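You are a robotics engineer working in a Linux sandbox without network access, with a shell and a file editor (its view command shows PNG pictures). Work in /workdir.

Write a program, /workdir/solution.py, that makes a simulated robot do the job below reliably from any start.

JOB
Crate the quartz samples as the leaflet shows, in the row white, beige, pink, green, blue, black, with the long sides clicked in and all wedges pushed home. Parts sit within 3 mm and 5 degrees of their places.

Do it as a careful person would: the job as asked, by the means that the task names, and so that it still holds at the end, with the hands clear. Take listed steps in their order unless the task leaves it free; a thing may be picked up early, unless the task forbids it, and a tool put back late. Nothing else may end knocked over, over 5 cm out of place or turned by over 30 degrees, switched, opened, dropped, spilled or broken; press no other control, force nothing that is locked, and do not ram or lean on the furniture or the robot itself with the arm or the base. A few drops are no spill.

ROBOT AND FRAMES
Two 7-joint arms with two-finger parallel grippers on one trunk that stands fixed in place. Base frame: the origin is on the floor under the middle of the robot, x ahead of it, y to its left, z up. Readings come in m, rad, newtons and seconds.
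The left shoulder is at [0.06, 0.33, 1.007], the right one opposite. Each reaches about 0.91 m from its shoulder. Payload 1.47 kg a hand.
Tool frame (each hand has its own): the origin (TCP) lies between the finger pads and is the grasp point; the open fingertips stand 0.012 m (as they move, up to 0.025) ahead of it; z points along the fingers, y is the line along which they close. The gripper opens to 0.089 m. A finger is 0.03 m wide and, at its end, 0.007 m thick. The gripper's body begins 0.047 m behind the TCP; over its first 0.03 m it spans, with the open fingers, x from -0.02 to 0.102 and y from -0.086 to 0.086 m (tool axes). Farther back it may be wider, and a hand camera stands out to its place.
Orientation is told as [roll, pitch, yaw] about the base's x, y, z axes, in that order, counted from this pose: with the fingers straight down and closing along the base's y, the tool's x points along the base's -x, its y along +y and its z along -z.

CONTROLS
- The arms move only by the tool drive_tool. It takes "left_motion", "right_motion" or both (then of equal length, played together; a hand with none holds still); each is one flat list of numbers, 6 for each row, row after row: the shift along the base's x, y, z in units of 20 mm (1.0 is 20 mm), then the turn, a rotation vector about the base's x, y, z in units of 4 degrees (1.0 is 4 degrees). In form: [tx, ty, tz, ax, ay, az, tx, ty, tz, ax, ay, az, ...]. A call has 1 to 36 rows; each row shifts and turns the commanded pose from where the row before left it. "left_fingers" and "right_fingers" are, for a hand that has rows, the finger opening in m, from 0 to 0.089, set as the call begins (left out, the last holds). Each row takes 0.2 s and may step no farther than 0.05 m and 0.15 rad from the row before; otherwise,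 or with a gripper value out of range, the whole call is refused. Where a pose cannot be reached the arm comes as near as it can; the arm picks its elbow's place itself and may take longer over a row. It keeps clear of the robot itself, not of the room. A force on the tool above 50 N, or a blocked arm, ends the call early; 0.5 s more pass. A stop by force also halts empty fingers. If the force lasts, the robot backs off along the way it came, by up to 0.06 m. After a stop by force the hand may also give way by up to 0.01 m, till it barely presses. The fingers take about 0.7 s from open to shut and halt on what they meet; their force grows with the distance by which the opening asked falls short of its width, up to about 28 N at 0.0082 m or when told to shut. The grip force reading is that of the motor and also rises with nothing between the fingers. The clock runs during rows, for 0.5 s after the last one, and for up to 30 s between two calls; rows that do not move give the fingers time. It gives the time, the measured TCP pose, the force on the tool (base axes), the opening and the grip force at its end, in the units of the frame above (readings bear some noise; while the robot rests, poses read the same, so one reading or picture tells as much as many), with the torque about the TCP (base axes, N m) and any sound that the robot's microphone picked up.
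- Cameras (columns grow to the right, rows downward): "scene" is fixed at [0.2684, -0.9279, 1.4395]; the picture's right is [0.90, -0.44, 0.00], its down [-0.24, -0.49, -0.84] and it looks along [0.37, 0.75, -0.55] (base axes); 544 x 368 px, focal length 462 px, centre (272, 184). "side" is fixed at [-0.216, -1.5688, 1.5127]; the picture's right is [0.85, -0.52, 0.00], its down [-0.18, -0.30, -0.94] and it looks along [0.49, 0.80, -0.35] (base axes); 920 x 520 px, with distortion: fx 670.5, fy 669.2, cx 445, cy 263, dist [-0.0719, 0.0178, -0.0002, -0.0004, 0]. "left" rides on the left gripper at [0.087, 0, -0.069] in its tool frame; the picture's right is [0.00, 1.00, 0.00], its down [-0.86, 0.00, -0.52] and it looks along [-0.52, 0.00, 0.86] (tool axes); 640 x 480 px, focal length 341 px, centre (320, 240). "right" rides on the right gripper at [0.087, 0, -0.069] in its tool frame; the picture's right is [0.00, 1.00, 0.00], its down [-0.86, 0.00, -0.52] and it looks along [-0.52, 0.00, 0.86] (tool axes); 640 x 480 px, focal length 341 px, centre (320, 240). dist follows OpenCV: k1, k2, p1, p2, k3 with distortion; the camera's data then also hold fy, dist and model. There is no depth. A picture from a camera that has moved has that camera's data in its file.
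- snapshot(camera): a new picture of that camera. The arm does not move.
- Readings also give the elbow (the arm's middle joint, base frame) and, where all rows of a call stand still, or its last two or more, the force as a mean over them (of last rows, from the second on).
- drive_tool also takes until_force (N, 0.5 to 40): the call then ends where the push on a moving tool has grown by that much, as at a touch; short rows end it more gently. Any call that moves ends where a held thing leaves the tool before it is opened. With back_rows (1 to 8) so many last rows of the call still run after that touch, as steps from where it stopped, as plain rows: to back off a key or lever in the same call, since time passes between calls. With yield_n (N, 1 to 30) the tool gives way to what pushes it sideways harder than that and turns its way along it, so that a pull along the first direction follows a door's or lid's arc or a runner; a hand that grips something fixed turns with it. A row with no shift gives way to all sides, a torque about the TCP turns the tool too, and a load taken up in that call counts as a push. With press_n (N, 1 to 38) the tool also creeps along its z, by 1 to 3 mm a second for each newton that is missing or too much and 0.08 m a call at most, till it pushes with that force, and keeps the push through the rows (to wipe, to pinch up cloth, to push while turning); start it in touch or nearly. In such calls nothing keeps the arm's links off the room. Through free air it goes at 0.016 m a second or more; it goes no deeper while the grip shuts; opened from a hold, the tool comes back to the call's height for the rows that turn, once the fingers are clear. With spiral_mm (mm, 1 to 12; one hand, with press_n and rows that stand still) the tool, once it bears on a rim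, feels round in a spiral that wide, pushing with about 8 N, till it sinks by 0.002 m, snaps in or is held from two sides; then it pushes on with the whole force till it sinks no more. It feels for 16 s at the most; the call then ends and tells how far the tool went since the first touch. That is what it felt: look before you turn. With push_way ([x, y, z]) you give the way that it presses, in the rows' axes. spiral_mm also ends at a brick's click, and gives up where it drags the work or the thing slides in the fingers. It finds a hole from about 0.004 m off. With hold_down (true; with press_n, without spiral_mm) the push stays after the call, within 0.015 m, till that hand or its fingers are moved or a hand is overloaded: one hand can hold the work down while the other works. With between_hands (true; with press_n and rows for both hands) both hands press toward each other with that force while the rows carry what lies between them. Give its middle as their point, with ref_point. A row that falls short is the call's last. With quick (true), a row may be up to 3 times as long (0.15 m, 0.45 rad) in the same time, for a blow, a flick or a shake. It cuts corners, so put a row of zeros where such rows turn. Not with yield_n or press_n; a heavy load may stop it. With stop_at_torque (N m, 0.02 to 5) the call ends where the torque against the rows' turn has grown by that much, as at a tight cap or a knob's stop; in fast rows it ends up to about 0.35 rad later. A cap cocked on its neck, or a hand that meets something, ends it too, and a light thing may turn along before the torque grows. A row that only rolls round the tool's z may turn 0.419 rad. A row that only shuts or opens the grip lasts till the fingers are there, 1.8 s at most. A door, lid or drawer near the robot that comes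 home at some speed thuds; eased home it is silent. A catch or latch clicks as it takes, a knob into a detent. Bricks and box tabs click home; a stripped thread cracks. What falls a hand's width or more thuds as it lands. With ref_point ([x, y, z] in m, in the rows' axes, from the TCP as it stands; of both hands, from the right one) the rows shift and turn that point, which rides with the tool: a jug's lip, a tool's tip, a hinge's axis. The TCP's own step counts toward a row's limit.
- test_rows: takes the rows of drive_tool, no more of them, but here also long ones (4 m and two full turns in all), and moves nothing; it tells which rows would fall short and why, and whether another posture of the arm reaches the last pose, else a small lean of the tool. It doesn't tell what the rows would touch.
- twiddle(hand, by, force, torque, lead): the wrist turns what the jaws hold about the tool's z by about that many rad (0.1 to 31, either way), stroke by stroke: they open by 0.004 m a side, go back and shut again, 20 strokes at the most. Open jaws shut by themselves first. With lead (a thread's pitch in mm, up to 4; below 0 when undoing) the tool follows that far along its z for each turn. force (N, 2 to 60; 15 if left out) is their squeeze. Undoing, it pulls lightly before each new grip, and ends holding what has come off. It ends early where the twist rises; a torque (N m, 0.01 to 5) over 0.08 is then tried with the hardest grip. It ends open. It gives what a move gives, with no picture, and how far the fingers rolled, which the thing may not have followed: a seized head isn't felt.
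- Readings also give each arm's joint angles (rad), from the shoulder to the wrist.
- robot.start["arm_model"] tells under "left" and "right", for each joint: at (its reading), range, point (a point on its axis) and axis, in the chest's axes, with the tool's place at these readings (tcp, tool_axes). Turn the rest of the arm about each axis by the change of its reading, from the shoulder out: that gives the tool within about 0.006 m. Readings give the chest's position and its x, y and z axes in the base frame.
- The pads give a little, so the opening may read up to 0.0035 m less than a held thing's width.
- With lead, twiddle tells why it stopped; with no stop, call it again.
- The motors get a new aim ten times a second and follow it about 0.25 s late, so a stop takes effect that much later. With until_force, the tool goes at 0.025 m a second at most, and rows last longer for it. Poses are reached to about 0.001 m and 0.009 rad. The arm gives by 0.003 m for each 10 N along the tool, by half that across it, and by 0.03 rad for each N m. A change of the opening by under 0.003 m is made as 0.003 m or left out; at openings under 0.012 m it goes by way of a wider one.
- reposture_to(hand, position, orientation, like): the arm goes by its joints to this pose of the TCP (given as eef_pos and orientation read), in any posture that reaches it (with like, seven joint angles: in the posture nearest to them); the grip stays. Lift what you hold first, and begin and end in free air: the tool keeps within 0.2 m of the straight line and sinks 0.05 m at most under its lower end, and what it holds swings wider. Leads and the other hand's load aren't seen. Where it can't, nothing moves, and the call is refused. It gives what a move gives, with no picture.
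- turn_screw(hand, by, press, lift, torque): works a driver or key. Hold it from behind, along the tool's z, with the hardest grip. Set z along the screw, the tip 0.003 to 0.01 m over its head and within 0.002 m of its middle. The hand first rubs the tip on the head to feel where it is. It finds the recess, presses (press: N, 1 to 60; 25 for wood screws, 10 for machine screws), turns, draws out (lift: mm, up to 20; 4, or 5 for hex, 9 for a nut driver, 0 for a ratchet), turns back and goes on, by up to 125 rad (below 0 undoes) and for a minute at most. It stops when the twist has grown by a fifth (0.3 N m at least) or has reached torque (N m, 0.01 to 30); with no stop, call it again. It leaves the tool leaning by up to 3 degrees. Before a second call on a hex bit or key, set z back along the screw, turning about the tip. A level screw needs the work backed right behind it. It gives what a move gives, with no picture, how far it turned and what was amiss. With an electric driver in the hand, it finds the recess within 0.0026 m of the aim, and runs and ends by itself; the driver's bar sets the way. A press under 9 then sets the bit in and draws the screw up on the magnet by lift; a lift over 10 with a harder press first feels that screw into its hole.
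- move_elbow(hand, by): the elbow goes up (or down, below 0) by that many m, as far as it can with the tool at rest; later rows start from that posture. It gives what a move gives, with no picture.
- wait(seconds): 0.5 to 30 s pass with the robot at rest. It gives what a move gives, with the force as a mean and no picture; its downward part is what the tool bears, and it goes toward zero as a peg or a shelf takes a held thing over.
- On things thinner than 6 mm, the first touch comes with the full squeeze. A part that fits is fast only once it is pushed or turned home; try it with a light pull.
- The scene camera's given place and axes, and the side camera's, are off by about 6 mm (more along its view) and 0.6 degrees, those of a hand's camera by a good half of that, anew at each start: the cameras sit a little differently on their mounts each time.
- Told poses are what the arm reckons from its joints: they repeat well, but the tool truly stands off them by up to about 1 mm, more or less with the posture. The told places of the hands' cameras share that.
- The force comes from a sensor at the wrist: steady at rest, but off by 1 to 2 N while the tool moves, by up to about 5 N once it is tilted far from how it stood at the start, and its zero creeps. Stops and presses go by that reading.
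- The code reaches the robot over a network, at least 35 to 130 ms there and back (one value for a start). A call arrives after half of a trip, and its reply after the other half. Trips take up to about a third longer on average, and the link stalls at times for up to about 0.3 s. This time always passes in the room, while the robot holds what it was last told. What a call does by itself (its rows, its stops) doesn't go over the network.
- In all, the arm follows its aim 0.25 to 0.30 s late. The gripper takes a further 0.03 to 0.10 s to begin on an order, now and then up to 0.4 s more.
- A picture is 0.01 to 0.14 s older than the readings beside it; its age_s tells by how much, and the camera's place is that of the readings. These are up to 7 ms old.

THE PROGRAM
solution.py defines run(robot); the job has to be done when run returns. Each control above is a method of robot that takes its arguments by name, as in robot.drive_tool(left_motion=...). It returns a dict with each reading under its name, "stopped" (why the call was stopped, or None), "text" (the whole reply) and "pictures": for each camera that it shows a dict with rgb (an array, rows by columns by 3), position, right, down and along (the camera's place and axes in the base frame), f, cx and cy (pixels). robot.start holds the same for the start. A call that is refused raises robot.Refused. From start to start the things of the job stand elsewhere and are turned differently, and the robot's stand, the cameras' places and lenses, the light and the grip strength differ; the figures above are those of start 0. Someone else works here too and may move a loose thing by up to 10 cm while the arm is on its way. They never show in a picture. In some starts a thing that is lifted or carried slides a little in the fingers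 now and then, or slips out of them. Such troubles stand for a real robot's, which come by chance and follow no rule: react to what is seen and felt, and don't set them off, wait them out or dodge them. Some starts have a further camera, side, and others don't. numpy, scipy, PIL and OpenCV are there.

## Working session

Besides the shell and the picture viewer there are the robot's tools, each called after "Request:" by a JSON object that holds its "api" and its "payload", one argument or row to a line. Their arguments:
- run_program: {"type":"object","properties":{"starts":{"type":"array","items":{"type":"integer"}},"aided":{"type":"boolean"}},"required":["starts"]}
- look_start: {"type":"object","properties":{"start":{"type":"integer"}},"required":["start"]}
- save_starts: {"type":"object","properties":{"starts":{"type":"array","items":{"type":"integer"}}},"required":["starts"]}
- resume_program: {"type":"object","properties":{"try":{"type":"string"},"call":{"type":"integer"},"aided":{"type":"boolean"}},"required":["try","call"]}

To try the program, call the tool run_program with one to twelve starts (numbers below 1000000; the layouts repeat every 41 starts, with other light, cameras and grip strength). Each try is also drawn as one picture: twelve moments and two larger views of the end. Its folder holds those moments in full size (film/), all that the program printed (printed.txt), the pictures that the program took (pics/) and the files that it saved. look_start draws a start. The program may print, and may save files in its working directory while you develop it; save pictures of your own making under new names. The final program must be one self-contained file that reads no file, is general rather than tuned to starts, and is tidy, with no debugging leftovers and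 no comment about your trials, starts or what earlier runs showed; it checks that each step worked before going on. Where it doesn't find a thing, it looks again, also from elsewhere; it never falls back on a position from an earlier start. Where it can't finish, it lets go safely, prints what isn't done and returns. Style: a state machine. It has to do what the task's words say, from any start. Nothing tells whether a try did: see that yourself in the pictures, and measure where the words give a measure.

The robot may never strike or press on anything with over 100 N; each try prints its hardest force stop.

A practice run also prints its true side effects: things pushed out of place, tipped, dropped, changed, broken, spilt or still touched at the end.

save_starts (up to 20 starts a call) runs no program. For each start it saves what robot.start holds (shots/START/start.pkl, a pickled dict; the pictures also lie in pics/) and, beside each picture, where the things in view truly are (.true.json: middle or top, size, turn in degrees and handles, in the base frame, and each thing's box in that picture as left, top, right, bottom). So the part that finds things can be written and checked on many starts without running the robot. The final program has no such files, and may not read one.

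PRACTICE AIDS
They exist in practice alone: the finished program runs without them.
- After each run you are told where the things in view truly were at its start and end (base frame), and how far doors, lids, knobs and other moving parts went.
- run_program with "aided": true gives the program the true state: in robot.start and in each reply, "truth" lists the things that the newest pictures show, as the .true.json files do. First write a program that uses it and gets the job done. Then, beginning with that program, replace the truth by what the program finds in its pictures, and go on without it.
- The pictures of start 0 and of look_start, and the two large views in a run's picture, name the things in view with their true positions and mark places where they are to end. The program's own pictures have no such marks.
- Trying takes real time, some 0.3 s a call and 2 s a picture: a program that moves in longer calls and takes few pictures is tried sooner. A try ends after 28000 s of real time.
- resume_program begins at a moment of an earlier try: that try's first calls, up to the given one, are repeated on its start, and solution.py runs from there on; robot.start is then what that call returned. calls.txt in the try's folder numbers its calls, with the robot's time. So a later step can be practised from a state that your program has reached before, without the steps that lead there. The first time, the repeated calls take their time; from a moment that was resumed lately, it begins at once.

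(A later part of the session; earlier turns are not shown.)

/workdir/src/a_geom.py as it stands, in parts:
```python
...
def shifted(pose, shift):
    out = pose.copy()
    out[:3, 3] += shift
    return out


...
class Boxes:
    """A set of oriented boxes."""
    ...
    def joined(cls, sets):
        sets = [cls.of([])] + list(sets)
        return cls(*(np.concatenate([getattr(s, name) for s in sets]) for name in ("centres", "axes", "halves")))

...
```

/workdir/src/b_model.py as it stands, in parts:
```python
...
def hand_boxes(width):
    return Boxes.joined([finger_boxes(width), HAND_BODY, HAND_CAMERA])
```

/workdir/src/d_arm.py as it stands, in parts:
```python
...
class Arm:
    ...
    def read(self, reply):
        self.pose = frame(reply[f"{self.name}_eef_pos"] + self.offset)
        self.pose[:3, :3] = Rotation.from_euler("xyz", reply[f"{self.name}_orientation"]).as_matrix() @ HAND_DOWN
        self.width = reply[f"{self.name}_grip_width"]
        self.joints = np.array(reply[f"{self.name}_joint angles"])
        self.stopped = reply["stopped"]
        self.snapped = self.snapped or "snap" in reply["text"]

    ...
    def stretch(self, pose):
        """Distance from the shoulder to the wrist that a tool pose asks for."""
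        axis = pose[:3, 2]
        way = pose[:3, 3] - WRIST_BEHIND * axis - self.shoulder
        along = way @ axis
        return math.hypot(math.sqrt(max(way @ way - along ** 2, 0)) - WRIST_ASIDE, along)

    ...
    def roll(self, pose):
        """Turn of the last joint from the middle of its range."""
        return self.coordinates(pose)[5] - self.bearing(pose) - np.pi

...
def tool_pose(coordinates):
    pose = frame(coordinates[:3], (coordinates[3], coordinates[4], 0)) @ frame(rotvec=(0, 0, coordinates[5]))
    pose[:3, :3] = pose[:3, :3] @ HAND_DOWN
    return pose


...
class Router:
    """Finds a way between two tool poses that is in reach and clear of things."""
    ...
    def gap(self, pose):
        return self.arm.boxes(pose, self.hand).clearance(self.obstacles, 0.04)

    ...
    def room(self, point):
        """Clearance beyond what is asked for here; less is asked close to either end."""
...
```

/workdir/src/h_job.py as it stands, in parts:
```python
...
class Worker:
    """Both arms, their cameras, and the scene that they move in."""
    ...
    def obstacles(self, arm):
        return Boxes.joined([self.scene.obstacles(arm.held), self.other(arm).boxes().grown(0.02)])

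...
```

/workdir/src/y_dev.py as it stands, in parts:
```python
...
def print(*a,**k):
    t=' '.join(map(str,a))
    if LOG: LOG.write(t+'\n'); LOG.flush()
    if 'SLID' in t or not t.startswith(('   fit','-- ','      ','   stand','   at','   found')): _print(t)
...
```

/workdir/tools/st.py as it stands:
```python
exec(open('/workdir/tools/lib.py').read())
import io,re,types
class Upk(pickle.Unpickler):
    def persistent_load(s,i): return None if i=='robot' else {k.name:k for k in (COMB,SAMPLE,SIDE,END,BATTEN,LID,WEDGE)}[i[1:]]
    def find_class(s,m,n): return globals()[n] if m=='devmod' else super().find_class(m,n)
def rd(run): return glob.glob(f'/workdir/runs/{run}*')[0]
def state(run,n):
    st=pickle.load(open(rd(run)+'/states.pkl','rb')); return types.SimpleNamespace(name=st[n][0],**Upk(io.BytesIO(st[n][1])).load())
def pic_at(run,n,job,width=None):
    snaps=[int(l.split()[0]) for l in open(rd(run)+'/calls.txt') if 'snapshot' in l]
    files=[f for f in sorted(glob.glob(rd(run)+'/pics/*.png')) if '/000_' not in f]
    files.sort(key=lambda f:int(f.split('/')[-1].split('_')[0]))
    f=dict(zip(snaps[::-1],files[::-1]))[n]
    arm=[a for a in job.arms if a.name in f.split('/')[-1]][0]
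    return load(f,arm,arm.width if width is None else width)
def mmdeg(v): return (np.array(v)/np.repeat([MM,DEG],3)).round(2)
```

View /workdir/runs/020_start0/film.png

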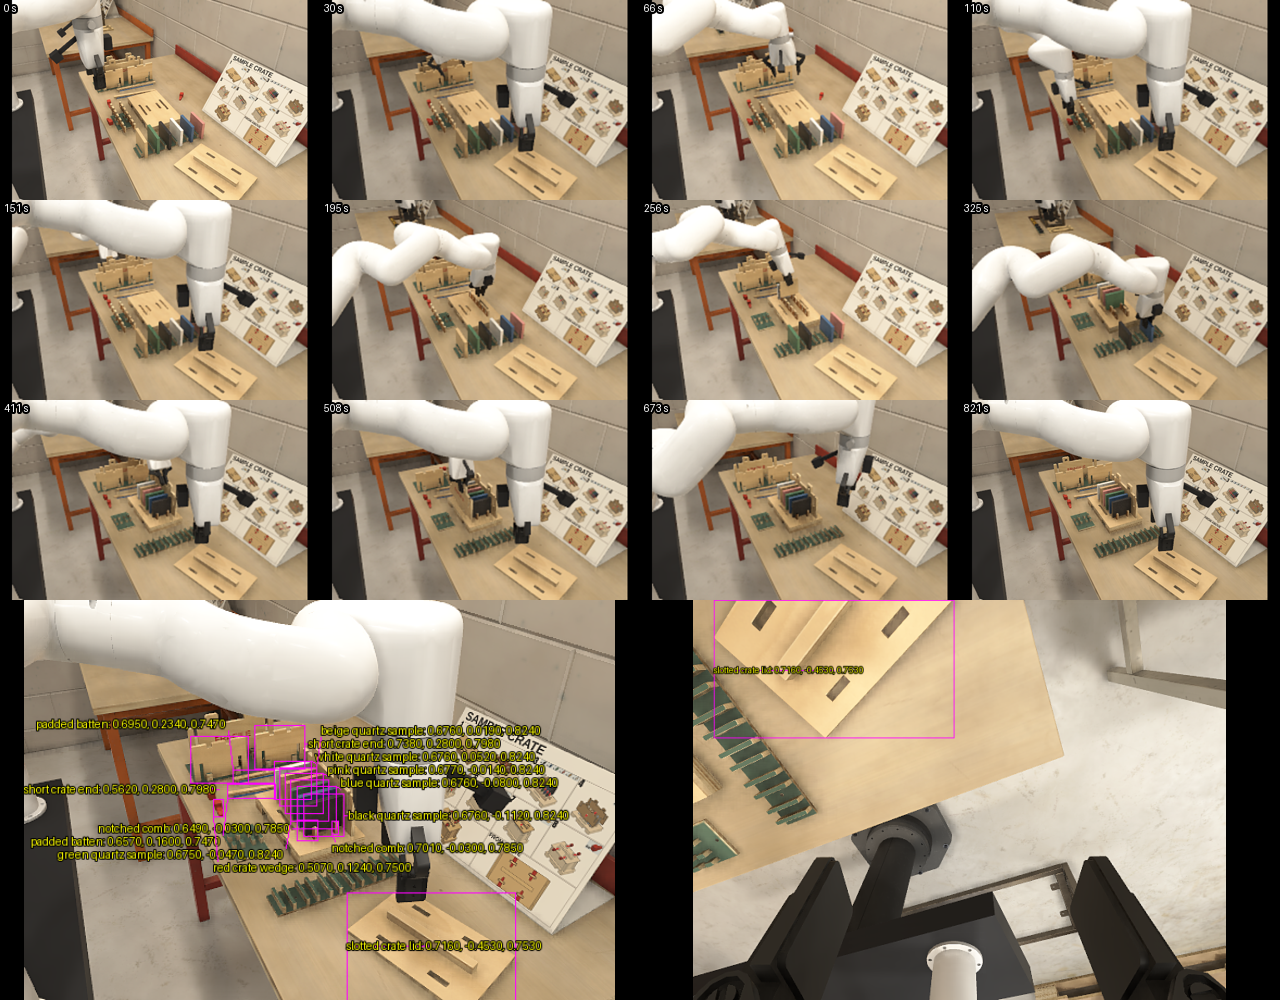

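```bash
cd /workdir && cat > tools/lg.sh <<'E'
#!/bin/bash
# lg.sh run from_call to_call [width]
awk -v a=$2 -v b=$3 '{ if (match($0,/^(   |== )#[0-9]+/)) { s=$0; sub(/^[ =]*#/,"",s); n=s+0; if (index($0," t=") && !index($0," J=")) next } if (n>=a && n<=b) print }' /workdir/runs/$1/log.txt | sed 's/ stops so far: [0-9]*//; s/ g=[0-9.]* T=/ T=/' | cut -c1-${4:-135}
E
chmod +x tools/lg.sh; tools/lg.sh 020_start0 188 246; grep -i "stand\b" runs/020_start0/log.txt | head -14 | tr '\n' ';'
```

```text
== #188 far long side: left tilt40 lean0 tw0 x-8 z127 open33 cost5.1
   #189 t=370 r16  [ 551.7 -557.6 1068.4] F=[-0.2, 0.1, -0.1] w=17.5  T=[0.01, -0.03, 0.0] J=[-17  10 -10  88   3  79  -3]
   #190 t=375 l19 fingers=0.033 [604.5 369.7 920.6] F=[0.7, 0.0, 0.9] w=32.8  T=[0.0, 0.18, -0.06] J=[-12   4  15 138  44  -3 -43]
   fit part [-0.2  0.3 -0.1  0.1  0.   0.1] share 0.76 n 158 doubt [0.1 0.2 0.2 0.2 0.  0.1]
-- grip 191
   #192 t=376 l4  [622.4 369.4 897. ] F=[0.5, -0.2, 0.7] w=32.8  T=[0.01, 0.14, -0.04] J=[-17  11  20 134  50  -6 -49]
   #193 t=378 l6 force=4 [642.7 369.9 876. ] F=[0.7, 0.0, 0.6] w=32.8  T=[0.01, 0.15, -0.04] J=[-19  17  23 130  49  -9 -50]
   #194 t=379 l3 fingers=0.0 [642.7 369.9 876. ] F=[1.1, 0.0, 1.0] w=9.4  T=[0.01, 0.04, -0.05] J=[-19  17  23 130  49  -9 -50]
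   #195 t=381 l4  [642.3 370.  904.1] F=[0.7, -0.2, -0.8] w=9.4  T=[0.02, 0.16, -0.03] J=[ -6  12   8 131  44  -3 -44]
-- carry 195
   #196 t=389 l36  [731.7  35.5 974. ] F=[0.1, -0.8, -1.0] w=9.0  T=[0.17, 0.03, 0.02] J=[  10   40    7   72   46   54 -103]
   #197 t=391 l8  [728.6 -23.7 918.2] F=[-0.2, -0.6, -1.6] w=9.0  T=[0.1, -0.02, 0.04] J=[ 16  56   5  52  38  64 -86]
   fit hand 0.48 80 slid 0.69 83 [ 0.5 -5.3 -1.4] SLID
   fit part [ 3.8 -0.2 -5.1  0.  -1.4 -0.1] share 0.69 n 83 doubt [0.4 0.1 1.5 0.1 0.4 0.1]
   fit crate [ 0.3  0.5 -0.2  0.  -0.  -0.1] share 0.69 n 170 doubt [0.2 0.1 0.3 0.  0.  0.1] crate-station [ 0.4  0.2 -0.7  0. ]
-- lower 198
   #199 t=393 l3 force=6 [727.9 -23.1 919.6] F=[-0.2, -0.5, -1.8] w=9.0  T=[0.07, -0.03, 0.04] J=[ 16  56   4  49  36  66 -85]
   #200 t=394 l2  [729.4 -22.  913.4] F=[-0.2, -0.8, -1.5] w=9.0  T=[0.14, -0.03, 0.05] J=[ 16  57   4  49  36  66 -85]
   #201 t=396 l6 force=6 [728.6 -23.6 904.9] F=[-0.4, -0.9, -1.3] w=9.4 row 6 : FORCE T=[0.09, -0.02, 0.05] J=[ 16  57   4  50  36  64 
   at [ 0.3  0.1  5.2  0.1  0.2 -0.1]
   fit hand 0.68 85 slid 0.73 84 [ 0.1 -0.1  0.4] 
   fit part [ 0.2  0.3  0.  -0.  -0.   0.1] share 0.68 n 85 doubt [0.1 0.1 0.2 0.1 0.1 0.1]
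   at [ 0.4  0.4  5.3  0.1  0.2 -0.1]
peck 5.3
   #203 t=397 l3  [729.6 -22.9 908.1] F=[-0.2, -0.7, -1.5] w=9.4  T=[0.1, -0.03, 0.04] J=[ 16  57   5  50  37  65 -85]
   #204 t=399 l4 force=6 [728.7 -23.2 904.7] F=[-0.4, -1.8, 0.0] w=9.4 row 4 : FORCE T=[0.09, -0.05, 0.05] J=[ 16  57   5  50  36  64 -
   at [ 0.2  0.5  5.1  0.1  0.1 -0.1]
   at [ 0.2  0.5  5.1  0.1  0.1 -0.1]
peck 5.1
   #205 t=400 l3  [728.3 -21.7 907.9] F=[-0.3, -0.9, -1.5] w=9.4  T=[0.14, -0.05, 0.05] J=[ 16  57   5  51  36  64 -85]
   #206 t=401 l4 force=6 [726.8 -23.3 903.9] F=[-0.3, -1.0, -1.5] w=9.0 row 4 : FORCE T=[0.08, -0.08, 0.06] J=[ 16  56   5  52  36  63 
   at [-0.1 -0.6  4.3  0.4  0.3  0.1]
   at [-0.1 -0.6  4.3  0.4  0.3  0.1]
peck 4.3
   #207 t=403 l3  [728.2 -23.3 906.8] F=[-0.3, -0.9, -1.6] w=9.0  T=[0.14, -0.02, 0.03] J=[ 16  57   5  51  36  64 -86]
   #208 t=404 l4 force=6 [729.3 -24.5 903.7] F=[0.0, -1.0, -0.2] w=9.4 row 4 : FORCE T=[0.12, -0.07, 0.03] J=[ 16  58   5  49  36  65 -
   at [ 1.5  0.2  4.1 -0.3  0.1  0. ]
   at [ 1.5  0.2  4.1 -0.3  0.1  0. ]
peck 4.1
   #209 t=405 l3  [728.1 -21.4 906.9] F=[-0.3, -0.2, -1.6] w=9.0  T=[0.06, -0.04, 0.04] J=[ 16  56   5  52  36  64 -86]
   #210 t=407 l4 force=6 [728.4 -21.8 903.8] F=[-0.2, -1.1, 0.0] w=9.4 row 4 : FORCE T=[0.17, -0.09, 0.05] J=[ 16  57   6  52  36  63 -
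   at [-0.8  0.5  4.2  0.2 -0.   0.1]
   fit hand 0.45 86 slid 0.68 82 [ 1.2 -2.   1.9] SLID
   fit part [-3.2 -0.3 -2.2  0.   1.9 -0.1] share 0.68 n 82 doubt [0.4 0.1 1.6 0.1 0.4 0.1]
   at [-4.   0.1  1.9  0.2  1.9  0. ]
-- click_in 211
   #212 t=409 l6 n=16 n=2 way=[ 0  0 -1] [729.7 -21.8 903.5] F=[-1.3, -0.6, 13.5] w=9.4  T=[0.11, 0.03, 0.03] J=[ 16  57   6  50  36  6
   at [-3.5  0.9  1.6  0.   1.6  0. ]
   #213 t=411 l6 n=24 n=2 way=[ 0  0 -1] [730.4 -21.6 903.3] F=[-2.0, 0.1, 22.7] w=9.4  T=[0.09, 0.19, 0.02] J=[ 15  57   6  50  36  64
   at [-2.4  1.6  1.5  0.   1.1  0.2]
   #214 t=413 l6 n=31 n=2 way=[ 0  0 -1] [730.5 -21.6 900.7] F=[-3.4, 1.0, 27.8] w=9.4  T=[-0.04, 0.27, 0.14] J=[ 15  58   6  51  37  6
   at [-0.8  1.9 -1.1  0.1  0.4  0.1]
   #215 t=415 l6 n=38 n=2 way=[ 0  0 -1] [729.8 -21.6 899.2] F=[-1.6, 0.3, 1.0] w=9.4 | row 6 : the arm was blocked T=[0.19, 0.16, 0.1]
   at [-0.5  1.3 -2.5  0.1  0.3  0.2]
   #216 t=417 l6 n=38 n=2 way=[ 0  0 -1] [730.8 -21.7 899.4] F=[-5.3, 1.8, 32.2] w=9.4 T=[0.11, 0.5, -0.01] J=[ 14  58   7  50  36  63 
   at [-0.4  1.6 -2.3 -0.2  0.3  0. ]
   #217 t=418 l4 n=2 n=2 way=[ 0  0 -1] [727.1 -21.5 899.2] F=[0.4, -2.7, 5.0] w=9.4 T=[0.12, -0.1, 0.02] J=[ 14  56   8  54  36  61 -8
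Trouble in click_in: the far long side doesn't click in
-- recover 217
   #218 t=420 l4  [726.7 -19.5 919.5] F=[-0.2, -1.1, -1.6] w=9.4 T=[0.15, -0.03, 0.04] J=[ 14  55   8  52  35  64 -86]
-- put_back 218
-- carry 218
   #219 t=428 l36  [653.2 401.6 958.8] F=[0.3, -0.2, -0.4] w=9.0 T=[0.04, 0.15, -0.05] J=[  0   7  -5 125  47  11 -44]
   #220 t=429 l4  [640.1 369.1 918.4] F=[0.5, -0.2, -0.3] w=9.0 T=[0.02, 0.19, -0.04] J=[  6  10  -4 131  43  -1 -42]
   fit hand 0.34 86 slid 0.52 84 [ 1.   0.6 -6.4] SLID
   fit part [16.2 -0.1  2.5 -0.  -6.4  0.1] share 0.52 n 84 doubt [0.3 0.1 0.9 0.1 0.3 0.1]
-- put_down 221
   #222 t=432 l8 force=6 [640.5 370.7 913.6] F=[0.3, -0.1, -0.9] w=9.0 T=[0.02, 0.09, -0.03] J=[ 16  10 -18 129  26   8 -25]
   #223 t=433 l2  [640.2 369.6 907.2] F=[0.4, -0.2, -0.8] w=9.0 T=[0.02, 0.12, -0.03] J=[ 15  11 -16 129  28   7 -28]
   #224 t=435 l8 force=6 [639.8 369.5 880.3] F=[0.7, -0.6, 0.2] w=9.0 T=[-0.01, 0.03, -0.05] J=[ 12  15 -12 129  39   3 -37]
   at [ 0.7 -0.5 -2.4 -0.1 -0.3  0.3]
   at [ 0.7 -0.5 -2.4 -0.1 -0.3  0.3]
   #225 t=436 l3 fingers=0.019 [639.8 369.8 879.3] F=[0.6, -0.2, 1.0] w=19.1 T=[0.01, 0.17, -0.03] J=[ 12  15 -12 129  39   3 -37]
   #226 t=438 l7  [606.5 369.8 929. ] F=[0.7, -0.2, 0.7] w=19.1 T=[0.02, 0.14, -0.03] J=[ 22   2 -25 136  17   8 -19]
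   fit part [-0.8  1.   0.2  0.3 -0.   0.1] share 0.40 n 183 doubt [0.4 0.2 0.5 0.2 0.  0.1]
-- choose 227
== #227 far long side: left tilt40 lean0 tw0 x-8 z127 open33 cost5.1
   #228 t=441 l8 fingers=0.033 [603.4 324.1 921. ] F=[0.1, -0.2, 1.1] w=33.1 T=[0.02, 0.13, -0.03] J=[ 25   3 -22 142  12  -5  -9]
   fit part [-0.8  0.5  0.1  0.1 -0.   0. ] share 0.79 n 160 doubt [0.2 0.2 0.3 0.2 0.  0. ]
-- grip 229
   #230 t=443 l4  [622.  325.6 897.5] F=[0.8, 0.1, 0.5] w=33.1 T=[0.0, 0.14, -0.04] J=[  3   9   1 138  19  -9 -16]
   #231 t=445 l7 force=4 [642.9 324.4 875.2] F=[0.3, -0.1, 1.0] w=33.1 T=[0.01, 0.14, -0.04] J=[  2  16   2 134  18 -10 -16]
   #232 t=447 l3 fingers=0.0 [642.4 324.  875. ] F=[1.1, -0.5, 1.0] w=9.0 T=[-0.07, 0.12, -0.06] J=[  2  16   2 134  19 -10 -16]
   #233 t=448 l4  [642.4 324.3 903. ] F=[0.5, 0.0, -0.6] w=9.0 T=[-0.01, 0.18, -0.06] J=[ 10  12  -6 134  19  -5 -15]
-- carry 233
   #234 t=457 l36  [728.7   4.2 943.1] F=[-0.6, -1.1, -1.5] w=9.0 T=[0.18, -0.07, 0.09] J=[ 23  48 -12  63  55  64 -99]
   #235 t=459 l6  [727.6 -24.  917.4] F=[-0.5, -0.7, -1.5] w=9.0 T=[0.12, -0.07, 0.07] J=[ 23  57 -12  50  52  69 -90]
   fit hand 0.61 79 slid 0.65 80 [ 0.2 -2.3  1.2] 
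   fit part [-0.2  0.1 -0.  -0.   0.  -0. ] share 0.61 n 79 doubt [0.1 0.1 0.2 0.1 0.1 0.1]
   fit crate [ 0.3  0.  -0.2  0.   0.  -0. ] share 0.72 n 169 doubt [0.2 0.1 0.3 0.  0.  0.1] crate-station [ 0.8  0.3 -0.9  0. ]
-- lower 236
   #237 t=460 l2 force=6 [729.6 -23.8 914.1] F=[-0.5, -0.8, -1.5] w=9.0 T=[0.14, -0.08, 0.07] J=[ 23  57 -12  49  52  69 -90]
   #238 t=461 l3  [727.9 -24.2 905.9] F=[-0.7, -0.5, -1.3] w=9.0 T=[0.11, -0.09, 0.09] J=[ 23  57 -12  51  52  68 -91]
   #239 t=463 l6 force=6 [728.5 -23.5 895.8] F=[-0.9, -0.5, 0.4] w=9.0 | row 6 : FORCE T=[0.1, -0.12, 0.09] J=[ 23  58 -11  51  52  67 
   at [ 0.   0.   2.7  0.1 -0.1 -0. ]
   at [ 0.   0.   2.7  0.1 -0.1 -0. ]
-- click_in 239
   #240 t=465 l6 n=16 n=2 way=[ 0  0 -1] [728.7 -23.6 895.5] F=[-2.9, 0.6, 13.8] w=9.4 T=[0.07, -0.06, 0.1] J=[ 23  58 -11  51  52  67 
   at [ 0.4  0.2  2.4  0.1 -0.2 -0. ]
   #241 t=467 l6 n=24 n=2 way=[ 0  0 -1] [728.4 -23.2 894.3] F=[-1.9, 0.0, 21.1] w=9.4 heard: snap | T=[0.03, 0.04, 0.12] J=[ 23  57 -1
   at [ 0.9  0.8  1.3  0.5 -0.6  0. ]
   #242 t=468 l4 n=2 n=2 way=[ 0  0 -1] [728.4 -23.2 894.3] F=[5.9, -4.4, 2.5] w=9.0 T=[0.08, -0.14, 0.07] J=[ 23  57 -10  52  52  67 -
-- release 242
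   #243 t=471 l3 fingers=0.015 [728.5 -23.2 894.3] F=[-0.9, -0.6, 0.0] w=15.2 T=[0.1, -0.1, 0.1] J=[ 23  57 -10  52  52  67 -92]
   #244 t=473 l7  [725.3  16.9 935.7] F=[-0.7, -0.5, -0.2] w=15.2 T=[0.07, -0.1, 0.08] J=[ 20  51 -11  56  51  71 -92]
-- check 244
   fit crate [-0.6 -0.3 -0.  -0.  -0.  -0.1] share 0.62 n 300 doubt [0.1 0.1 0.3 0.  0.  0. ] crate-station [ 0.2 -0.  -0.9 -0.1]
   fit part [-0.1  0.4  0.6  0.2 -0.4 -0. ] share 0.69 n 137 doubt [0.2 0.2 0.4 0.2 0.2 0.1]
-- choose 245
== #245 near long side: left tilt8 lean0 tw0 x8 z126 open33 cost0.7
   #246 t=479 l26 fingers=0.033 [650.6 370.3 932.2] F=[-0.1, 0.1, 0.0] w=33.1 T=[-0.01, -0.02, -0.02] J=[ 36  26 -47  99  24  56 -20]
   fit part [ 3.  -0.6  0.4 -0.2 -0.   0.1] share 0.41 n 152 doubt [0.1 0.3 0.3 0.3 0.  0.1]
-- grip 247
   stand comb 0.66 4564;   stand comb 0.64 3946;   stand sample 0.66 481;   stand sample 0.63 565;   stand sample 0.6 623;   stand sample 0.7 692;   stand sample 0.65 662;   stand sample 0.69 618;   stand long side 0.58 2112;   stand long side 0.64 1330;   stand end 0.66 1588;   stand end 0.68 1382;   stand long side 0.07 862;   stand long side 0.24 965;
```

View /workdir/runs/020_start0/ov_247.jpg

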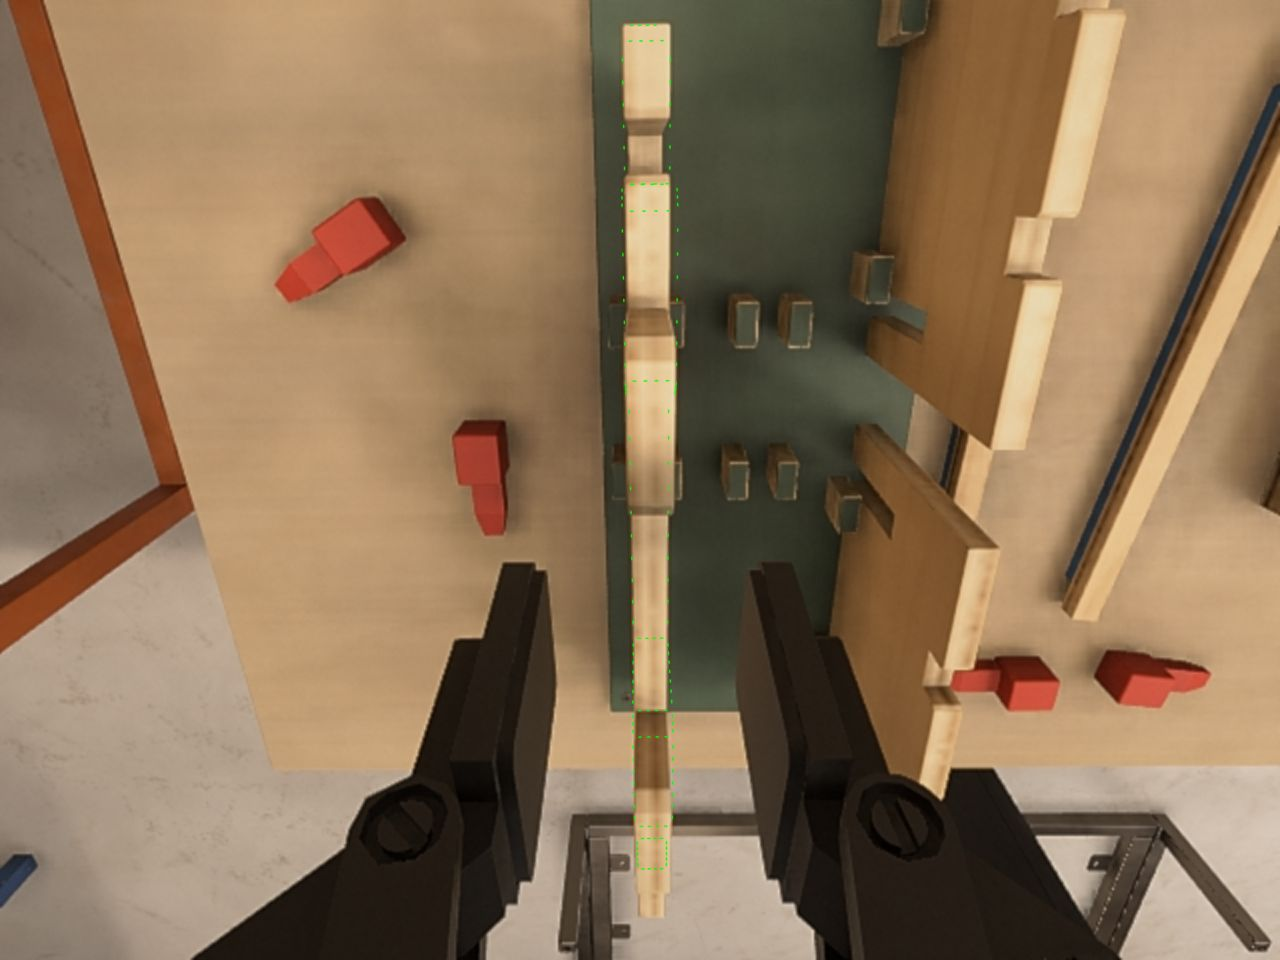

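```bash
cd /workdir && grep -n "SLID\|Trouble\|^==" runs/020_start12/log.txt | cut -c1-90 | head -22; tools/lg.sh 020_start12 326 338 120 | grep -v "^   #3[23].*fingers=0.089"; tools/lg.sh 020_start12 351 378 110 | grep "fit\|second\|==\| at"
```

```text
51:== #40 fetch batten: left tilt-40 lean0 tw15 x47 z29 open44 cost4.0
56:Trouble in approach: the batten isn't seen where it was
74:== #51 fetch batten: left tilt-30 lean0 tw0 x4 z35 open36 cost2.7
85:   fit hand 0.72 23 slid 0.94 23 [-0.  -6.   2.1] SLID
106:== #66 far comb: right tilt0 lean0 tw0 x0 z45 open33 cost0.1
133:== #81 near comb: left tilt0 lean0 tw0 x-0 z45 open33 cost0.0
161:== #97 white sample: right tilt8 lean0 tw0 x-1 z78 open36 cost0.1
188:== #112 beige sample: right tilt8 lean0 tw0 x-1 z78 open36 cost0.1
214:== #126 pink sample: right tilt8 lean0 tw0 x-1 z78 open36 cost0.3
240:== #140 green sample: right tilt0 lean0 tw0 x-0 z76 open36 cost0.0
266:== #154 blue sample: right tilt0 lean0 tw0 x-0 z76 open36 cost0.0
292:== #168 black sample: right tilt0 lean0 tw0 x-0 z76 open36 cost0.0
318:== #182 far long side: left tilt24 lean0 tw0 x-6 z128 open33 cost1.5
331:   fit hand 0.5 58 slid 0.64 69 [-0.6 -2.8  1. ] SLID
387:Trouble in lower: the long side doesn't go in
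406:== #225 far long side: left tilt24 lean0 tw0 x-6 z128 open33 cost1.4
419:   fit hand 0.5 60 slid 0.65 64 [-0.6 -3.   1.4] SLID
471:   fit hand 0.5 71 slid 0.64 68 [ 0.9 -1.9 -4.2] SLID
475:Trouble in lower: the long side doesn't go in
481:   fit hand 0.66 76 slid 0.78 68 [0.6 2.8 1.7] SLID
493:== #267 far long side: left tilt24 lean0 tw0 x-6 z128 open33 cost1.4
507:   fit hand 0.44 61 slid 0.63 68 [-0.  -4.2 -0.8] SLID
   #326 t=610 l7 force=4 [511.8 280.1 859.7] F=[-0.1, 0.0, 0.1] w=33.1  T=[-0.02, -0.01, 0.0] J=[ 40   7 -34 129   6  45
   #327 t=612 l3 fingers=0.0 [511.9 280.  859.7] F=[-0.1, -0.1, 0.3] w=8.8  T=[-0.04, 0.01, 0.0] J=[ 40   7 -34 129   6 
   #328 t=614 l4  [511.6 279.3 887.9] F=[0.2, 0.0, -0.1] w=0.0 row 4 : the held thing left the tool T=[-0.02, 0.02, 0.0]
Trouble in grip: stopped while lifting: stopped in row 4 (left hand): the held thing left the tool; the commanded pose i
-- recover 328
   #329 t=615 l4  [511.2 279.5 928.2] F=[0.1, 0.4, -0.1] w=0.0  T=[-0.09, 0.02, 0.01] J=[ 40  -1 -34 124   0  56   7]
-- search 329
   #330 t=616.0 move_elbow pos=[511.3 279.5 927.8] left J=[ 40  -1 -34 124   0  56   7] None
   #333 t=622.2 move_elbow pos=[589.7 358.  924.6] left J=[  1  37 -17  74  23  98  85] None
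   fit crate [ 1.6  0.2 -0.5  0.   0.   0. ] share 0.63 n 764 doubt [0.1 0.1 0.1 0.  0.  0.1] crate-station [ 1.1  0.1 -
   stand end 0.11 385
   stand end 0.67 624
-- choose 337
== #337 left end: left tilt0 lean0 tw0 x0 z114 open33 cost0.7
   #338 t=641 l28 fingers=0.033 [509.3 279.8 921.2] F=[0.2, 0.1, 0.1] w=32.4  T=[-0.03, 0.03, 0.01] J=[ 21   0 -15 125  
   fit part [ 1.1  0.3  0.2 -0.   0.  -0.1] share 0.79 n 128 doubt [0.2 0.4 0.3 0.4 0.  0.1]
-- grip 339
== #351 far batten: left tilt16 lean0 tw0 x-4 z30 open36 cost1.1
   fit part [ 2.4 -0.2 -0.1  0.  -0.2  0.1] share 0.92 n 43 doubt [2.1 0.1 0.6 0.5 0.4 0.1]
   fit crate [ 0.8  0.  -0.5 -0.   0.  -0. ] share 0.67 n 1510 doubt [0.1 0.1 0.1 0.  0.  0. ] crate-station [
== #359 far batten: left tilt-16 lean0 tw0 x4 z30 open36 cost1.1
   fit part [-1.1  0.1 -0.2 -0.   0.1  0. ] share 0.94 n 43 doubt [2.1 0.1 0.6 0.5 0.4 0.1]
   fit hand 0.65 24 slid 0.83 24 [-0.2  0.  -0.4] 
   fit part [ 0.   0.2  0.   0.  -0.   0.1] share 0.65 n 24 doubt [0.4 0.1 0.2 0.1 0.1 0.1]
   fit crate [-0.7 -0.1  0.4  0.  -0.  -0.1] share 0.61 n 281 doubt [0.  0.1 0.1 0.  0.  0. ] crate-station [ 
   at [-0.2 -0.4 -1.1 -0.4  0.4  0. ]
   at [-0.2 -0.4 -1.1 -0.4  0.4  0. ]
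   fit crate [-0.1  0.4  0.1  0.   0.   0.1] share 0.61 n 376 doubt [0.1 0.1 0.1 0.  0.  0. ] crate-station [ 
   fit part [ 0.7 -0.3 -0.3  0.  -0.2 -0.2] share 0.81 n 43 doubt [2.4 0.2 0.9 1.  0.7 0.1]
second look
   fit crate [ 0.  -0.1 -0.  -0.  -0.   0.1] share 0.62 n 1661 doubt [0.  0.  0.1 0.  0.  0. ] crate-station [
   fit part [ 0.8  0.1 -0.9  0.4 -0.4  0.1] share 0.65 n 171 doubt [0.2 0.1 0.3 0.8 0.3 0.1]
== #378 near batten: left tilt-8 lean0 tw0 x2 z28 open28 cost0.9
```

```bash
cd /workdir && cat > tools/t14.py <<'E'
exec(open('/workdir/tools/st.py').read())
j=state('020_start12',457); print(j.name); pl=j.plan; arm=pl.arm
w=Worker.__new__(Worker); w.arms=j.arms; w.scene=j.scene
goal=shifted(pl.pick,pl.run_up)
hand=Boxes.joined([hand_boxes(round(x,3)) for x in {arm.width,pl.opening}])
r=Router(arm,hand,w.obstacles(arm),arm.pose,goal)
print(arm.width,pl.opening,r.ends,r.end_gaps,r.stretch,np.degrees(r.roll),arm.stretch(goal),arm.stretch(arm.pose),np.degrees(arm.roll(goal)),[r.room(e) for e in r.ends])
a,b=r.ends
for s in np.linspace(0,1,11):
    p=a+s*(b-a); print(round(s,1),round(r.room(p),4),round(arm.stretch(tool_pose(p)),3),round(r.gap(tool_pose(p)),4))
E
python3 tools/t14.py
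```

```text
recover
0.0888 0.034 [array([ 0.5504,  0.5587,  1.0707,  0.0017, -0.0557,  3.5387]), array([ 0.6484,  0.1479,  0.8122, -0.0502, -0.4164,  3.0156])] [0.04, np.float64(-0.007165185406116558)] 0.6365 155.0 0.4475296472678713 0.5466198378447352 11.980154542527584 [0.026000000000000002, np.float64(0.0004999999999999536)]
0.0 0.026 0.547 0.04
0.1 0.026 0.518 0.04
0.2 0.026 0.493 0.04
0.3 0.026 0.47 0.04
0.4 0.026 0.452 0.04
0.5 0.026 0.438 0.04
0.6 0.026 0.429 0.04
0.7 0.026 0.425 0.04
0.8 0.0323 0.427 0.04
0.9 0.0152 0.435 0.0128
1.0 0.0005 0.448 -0.0072
```

```bash
cd /workdir && ls runs/020_start12/ov_3[5-8]* && python3 -c "
import cv2,numpy as np,glob
f=sorted(glob.glob('runs/020_start12/ov_3[5-8]*'))
ims=[cv2.resize(cv2.imread(x),(640,480),interpolation=cv2.INTER_AREA) for x in (f[0],f[1])]
cv2.imwrite('/tmp/a.png',np.hstack(ims))"
```

```text
runs/020_start12/ov_351.jpg
runs/020_start12/ov_353.jpg
runs/020_start12/ov_361.jpg
runs/020_start12/ov_367.jpg
runs/020_start12/ov_373.jpg
runs/020_start12/ov_378.jpg
runs/020_start12/ov_380.jpg
runs/020_start12/ov_389.jpg
```

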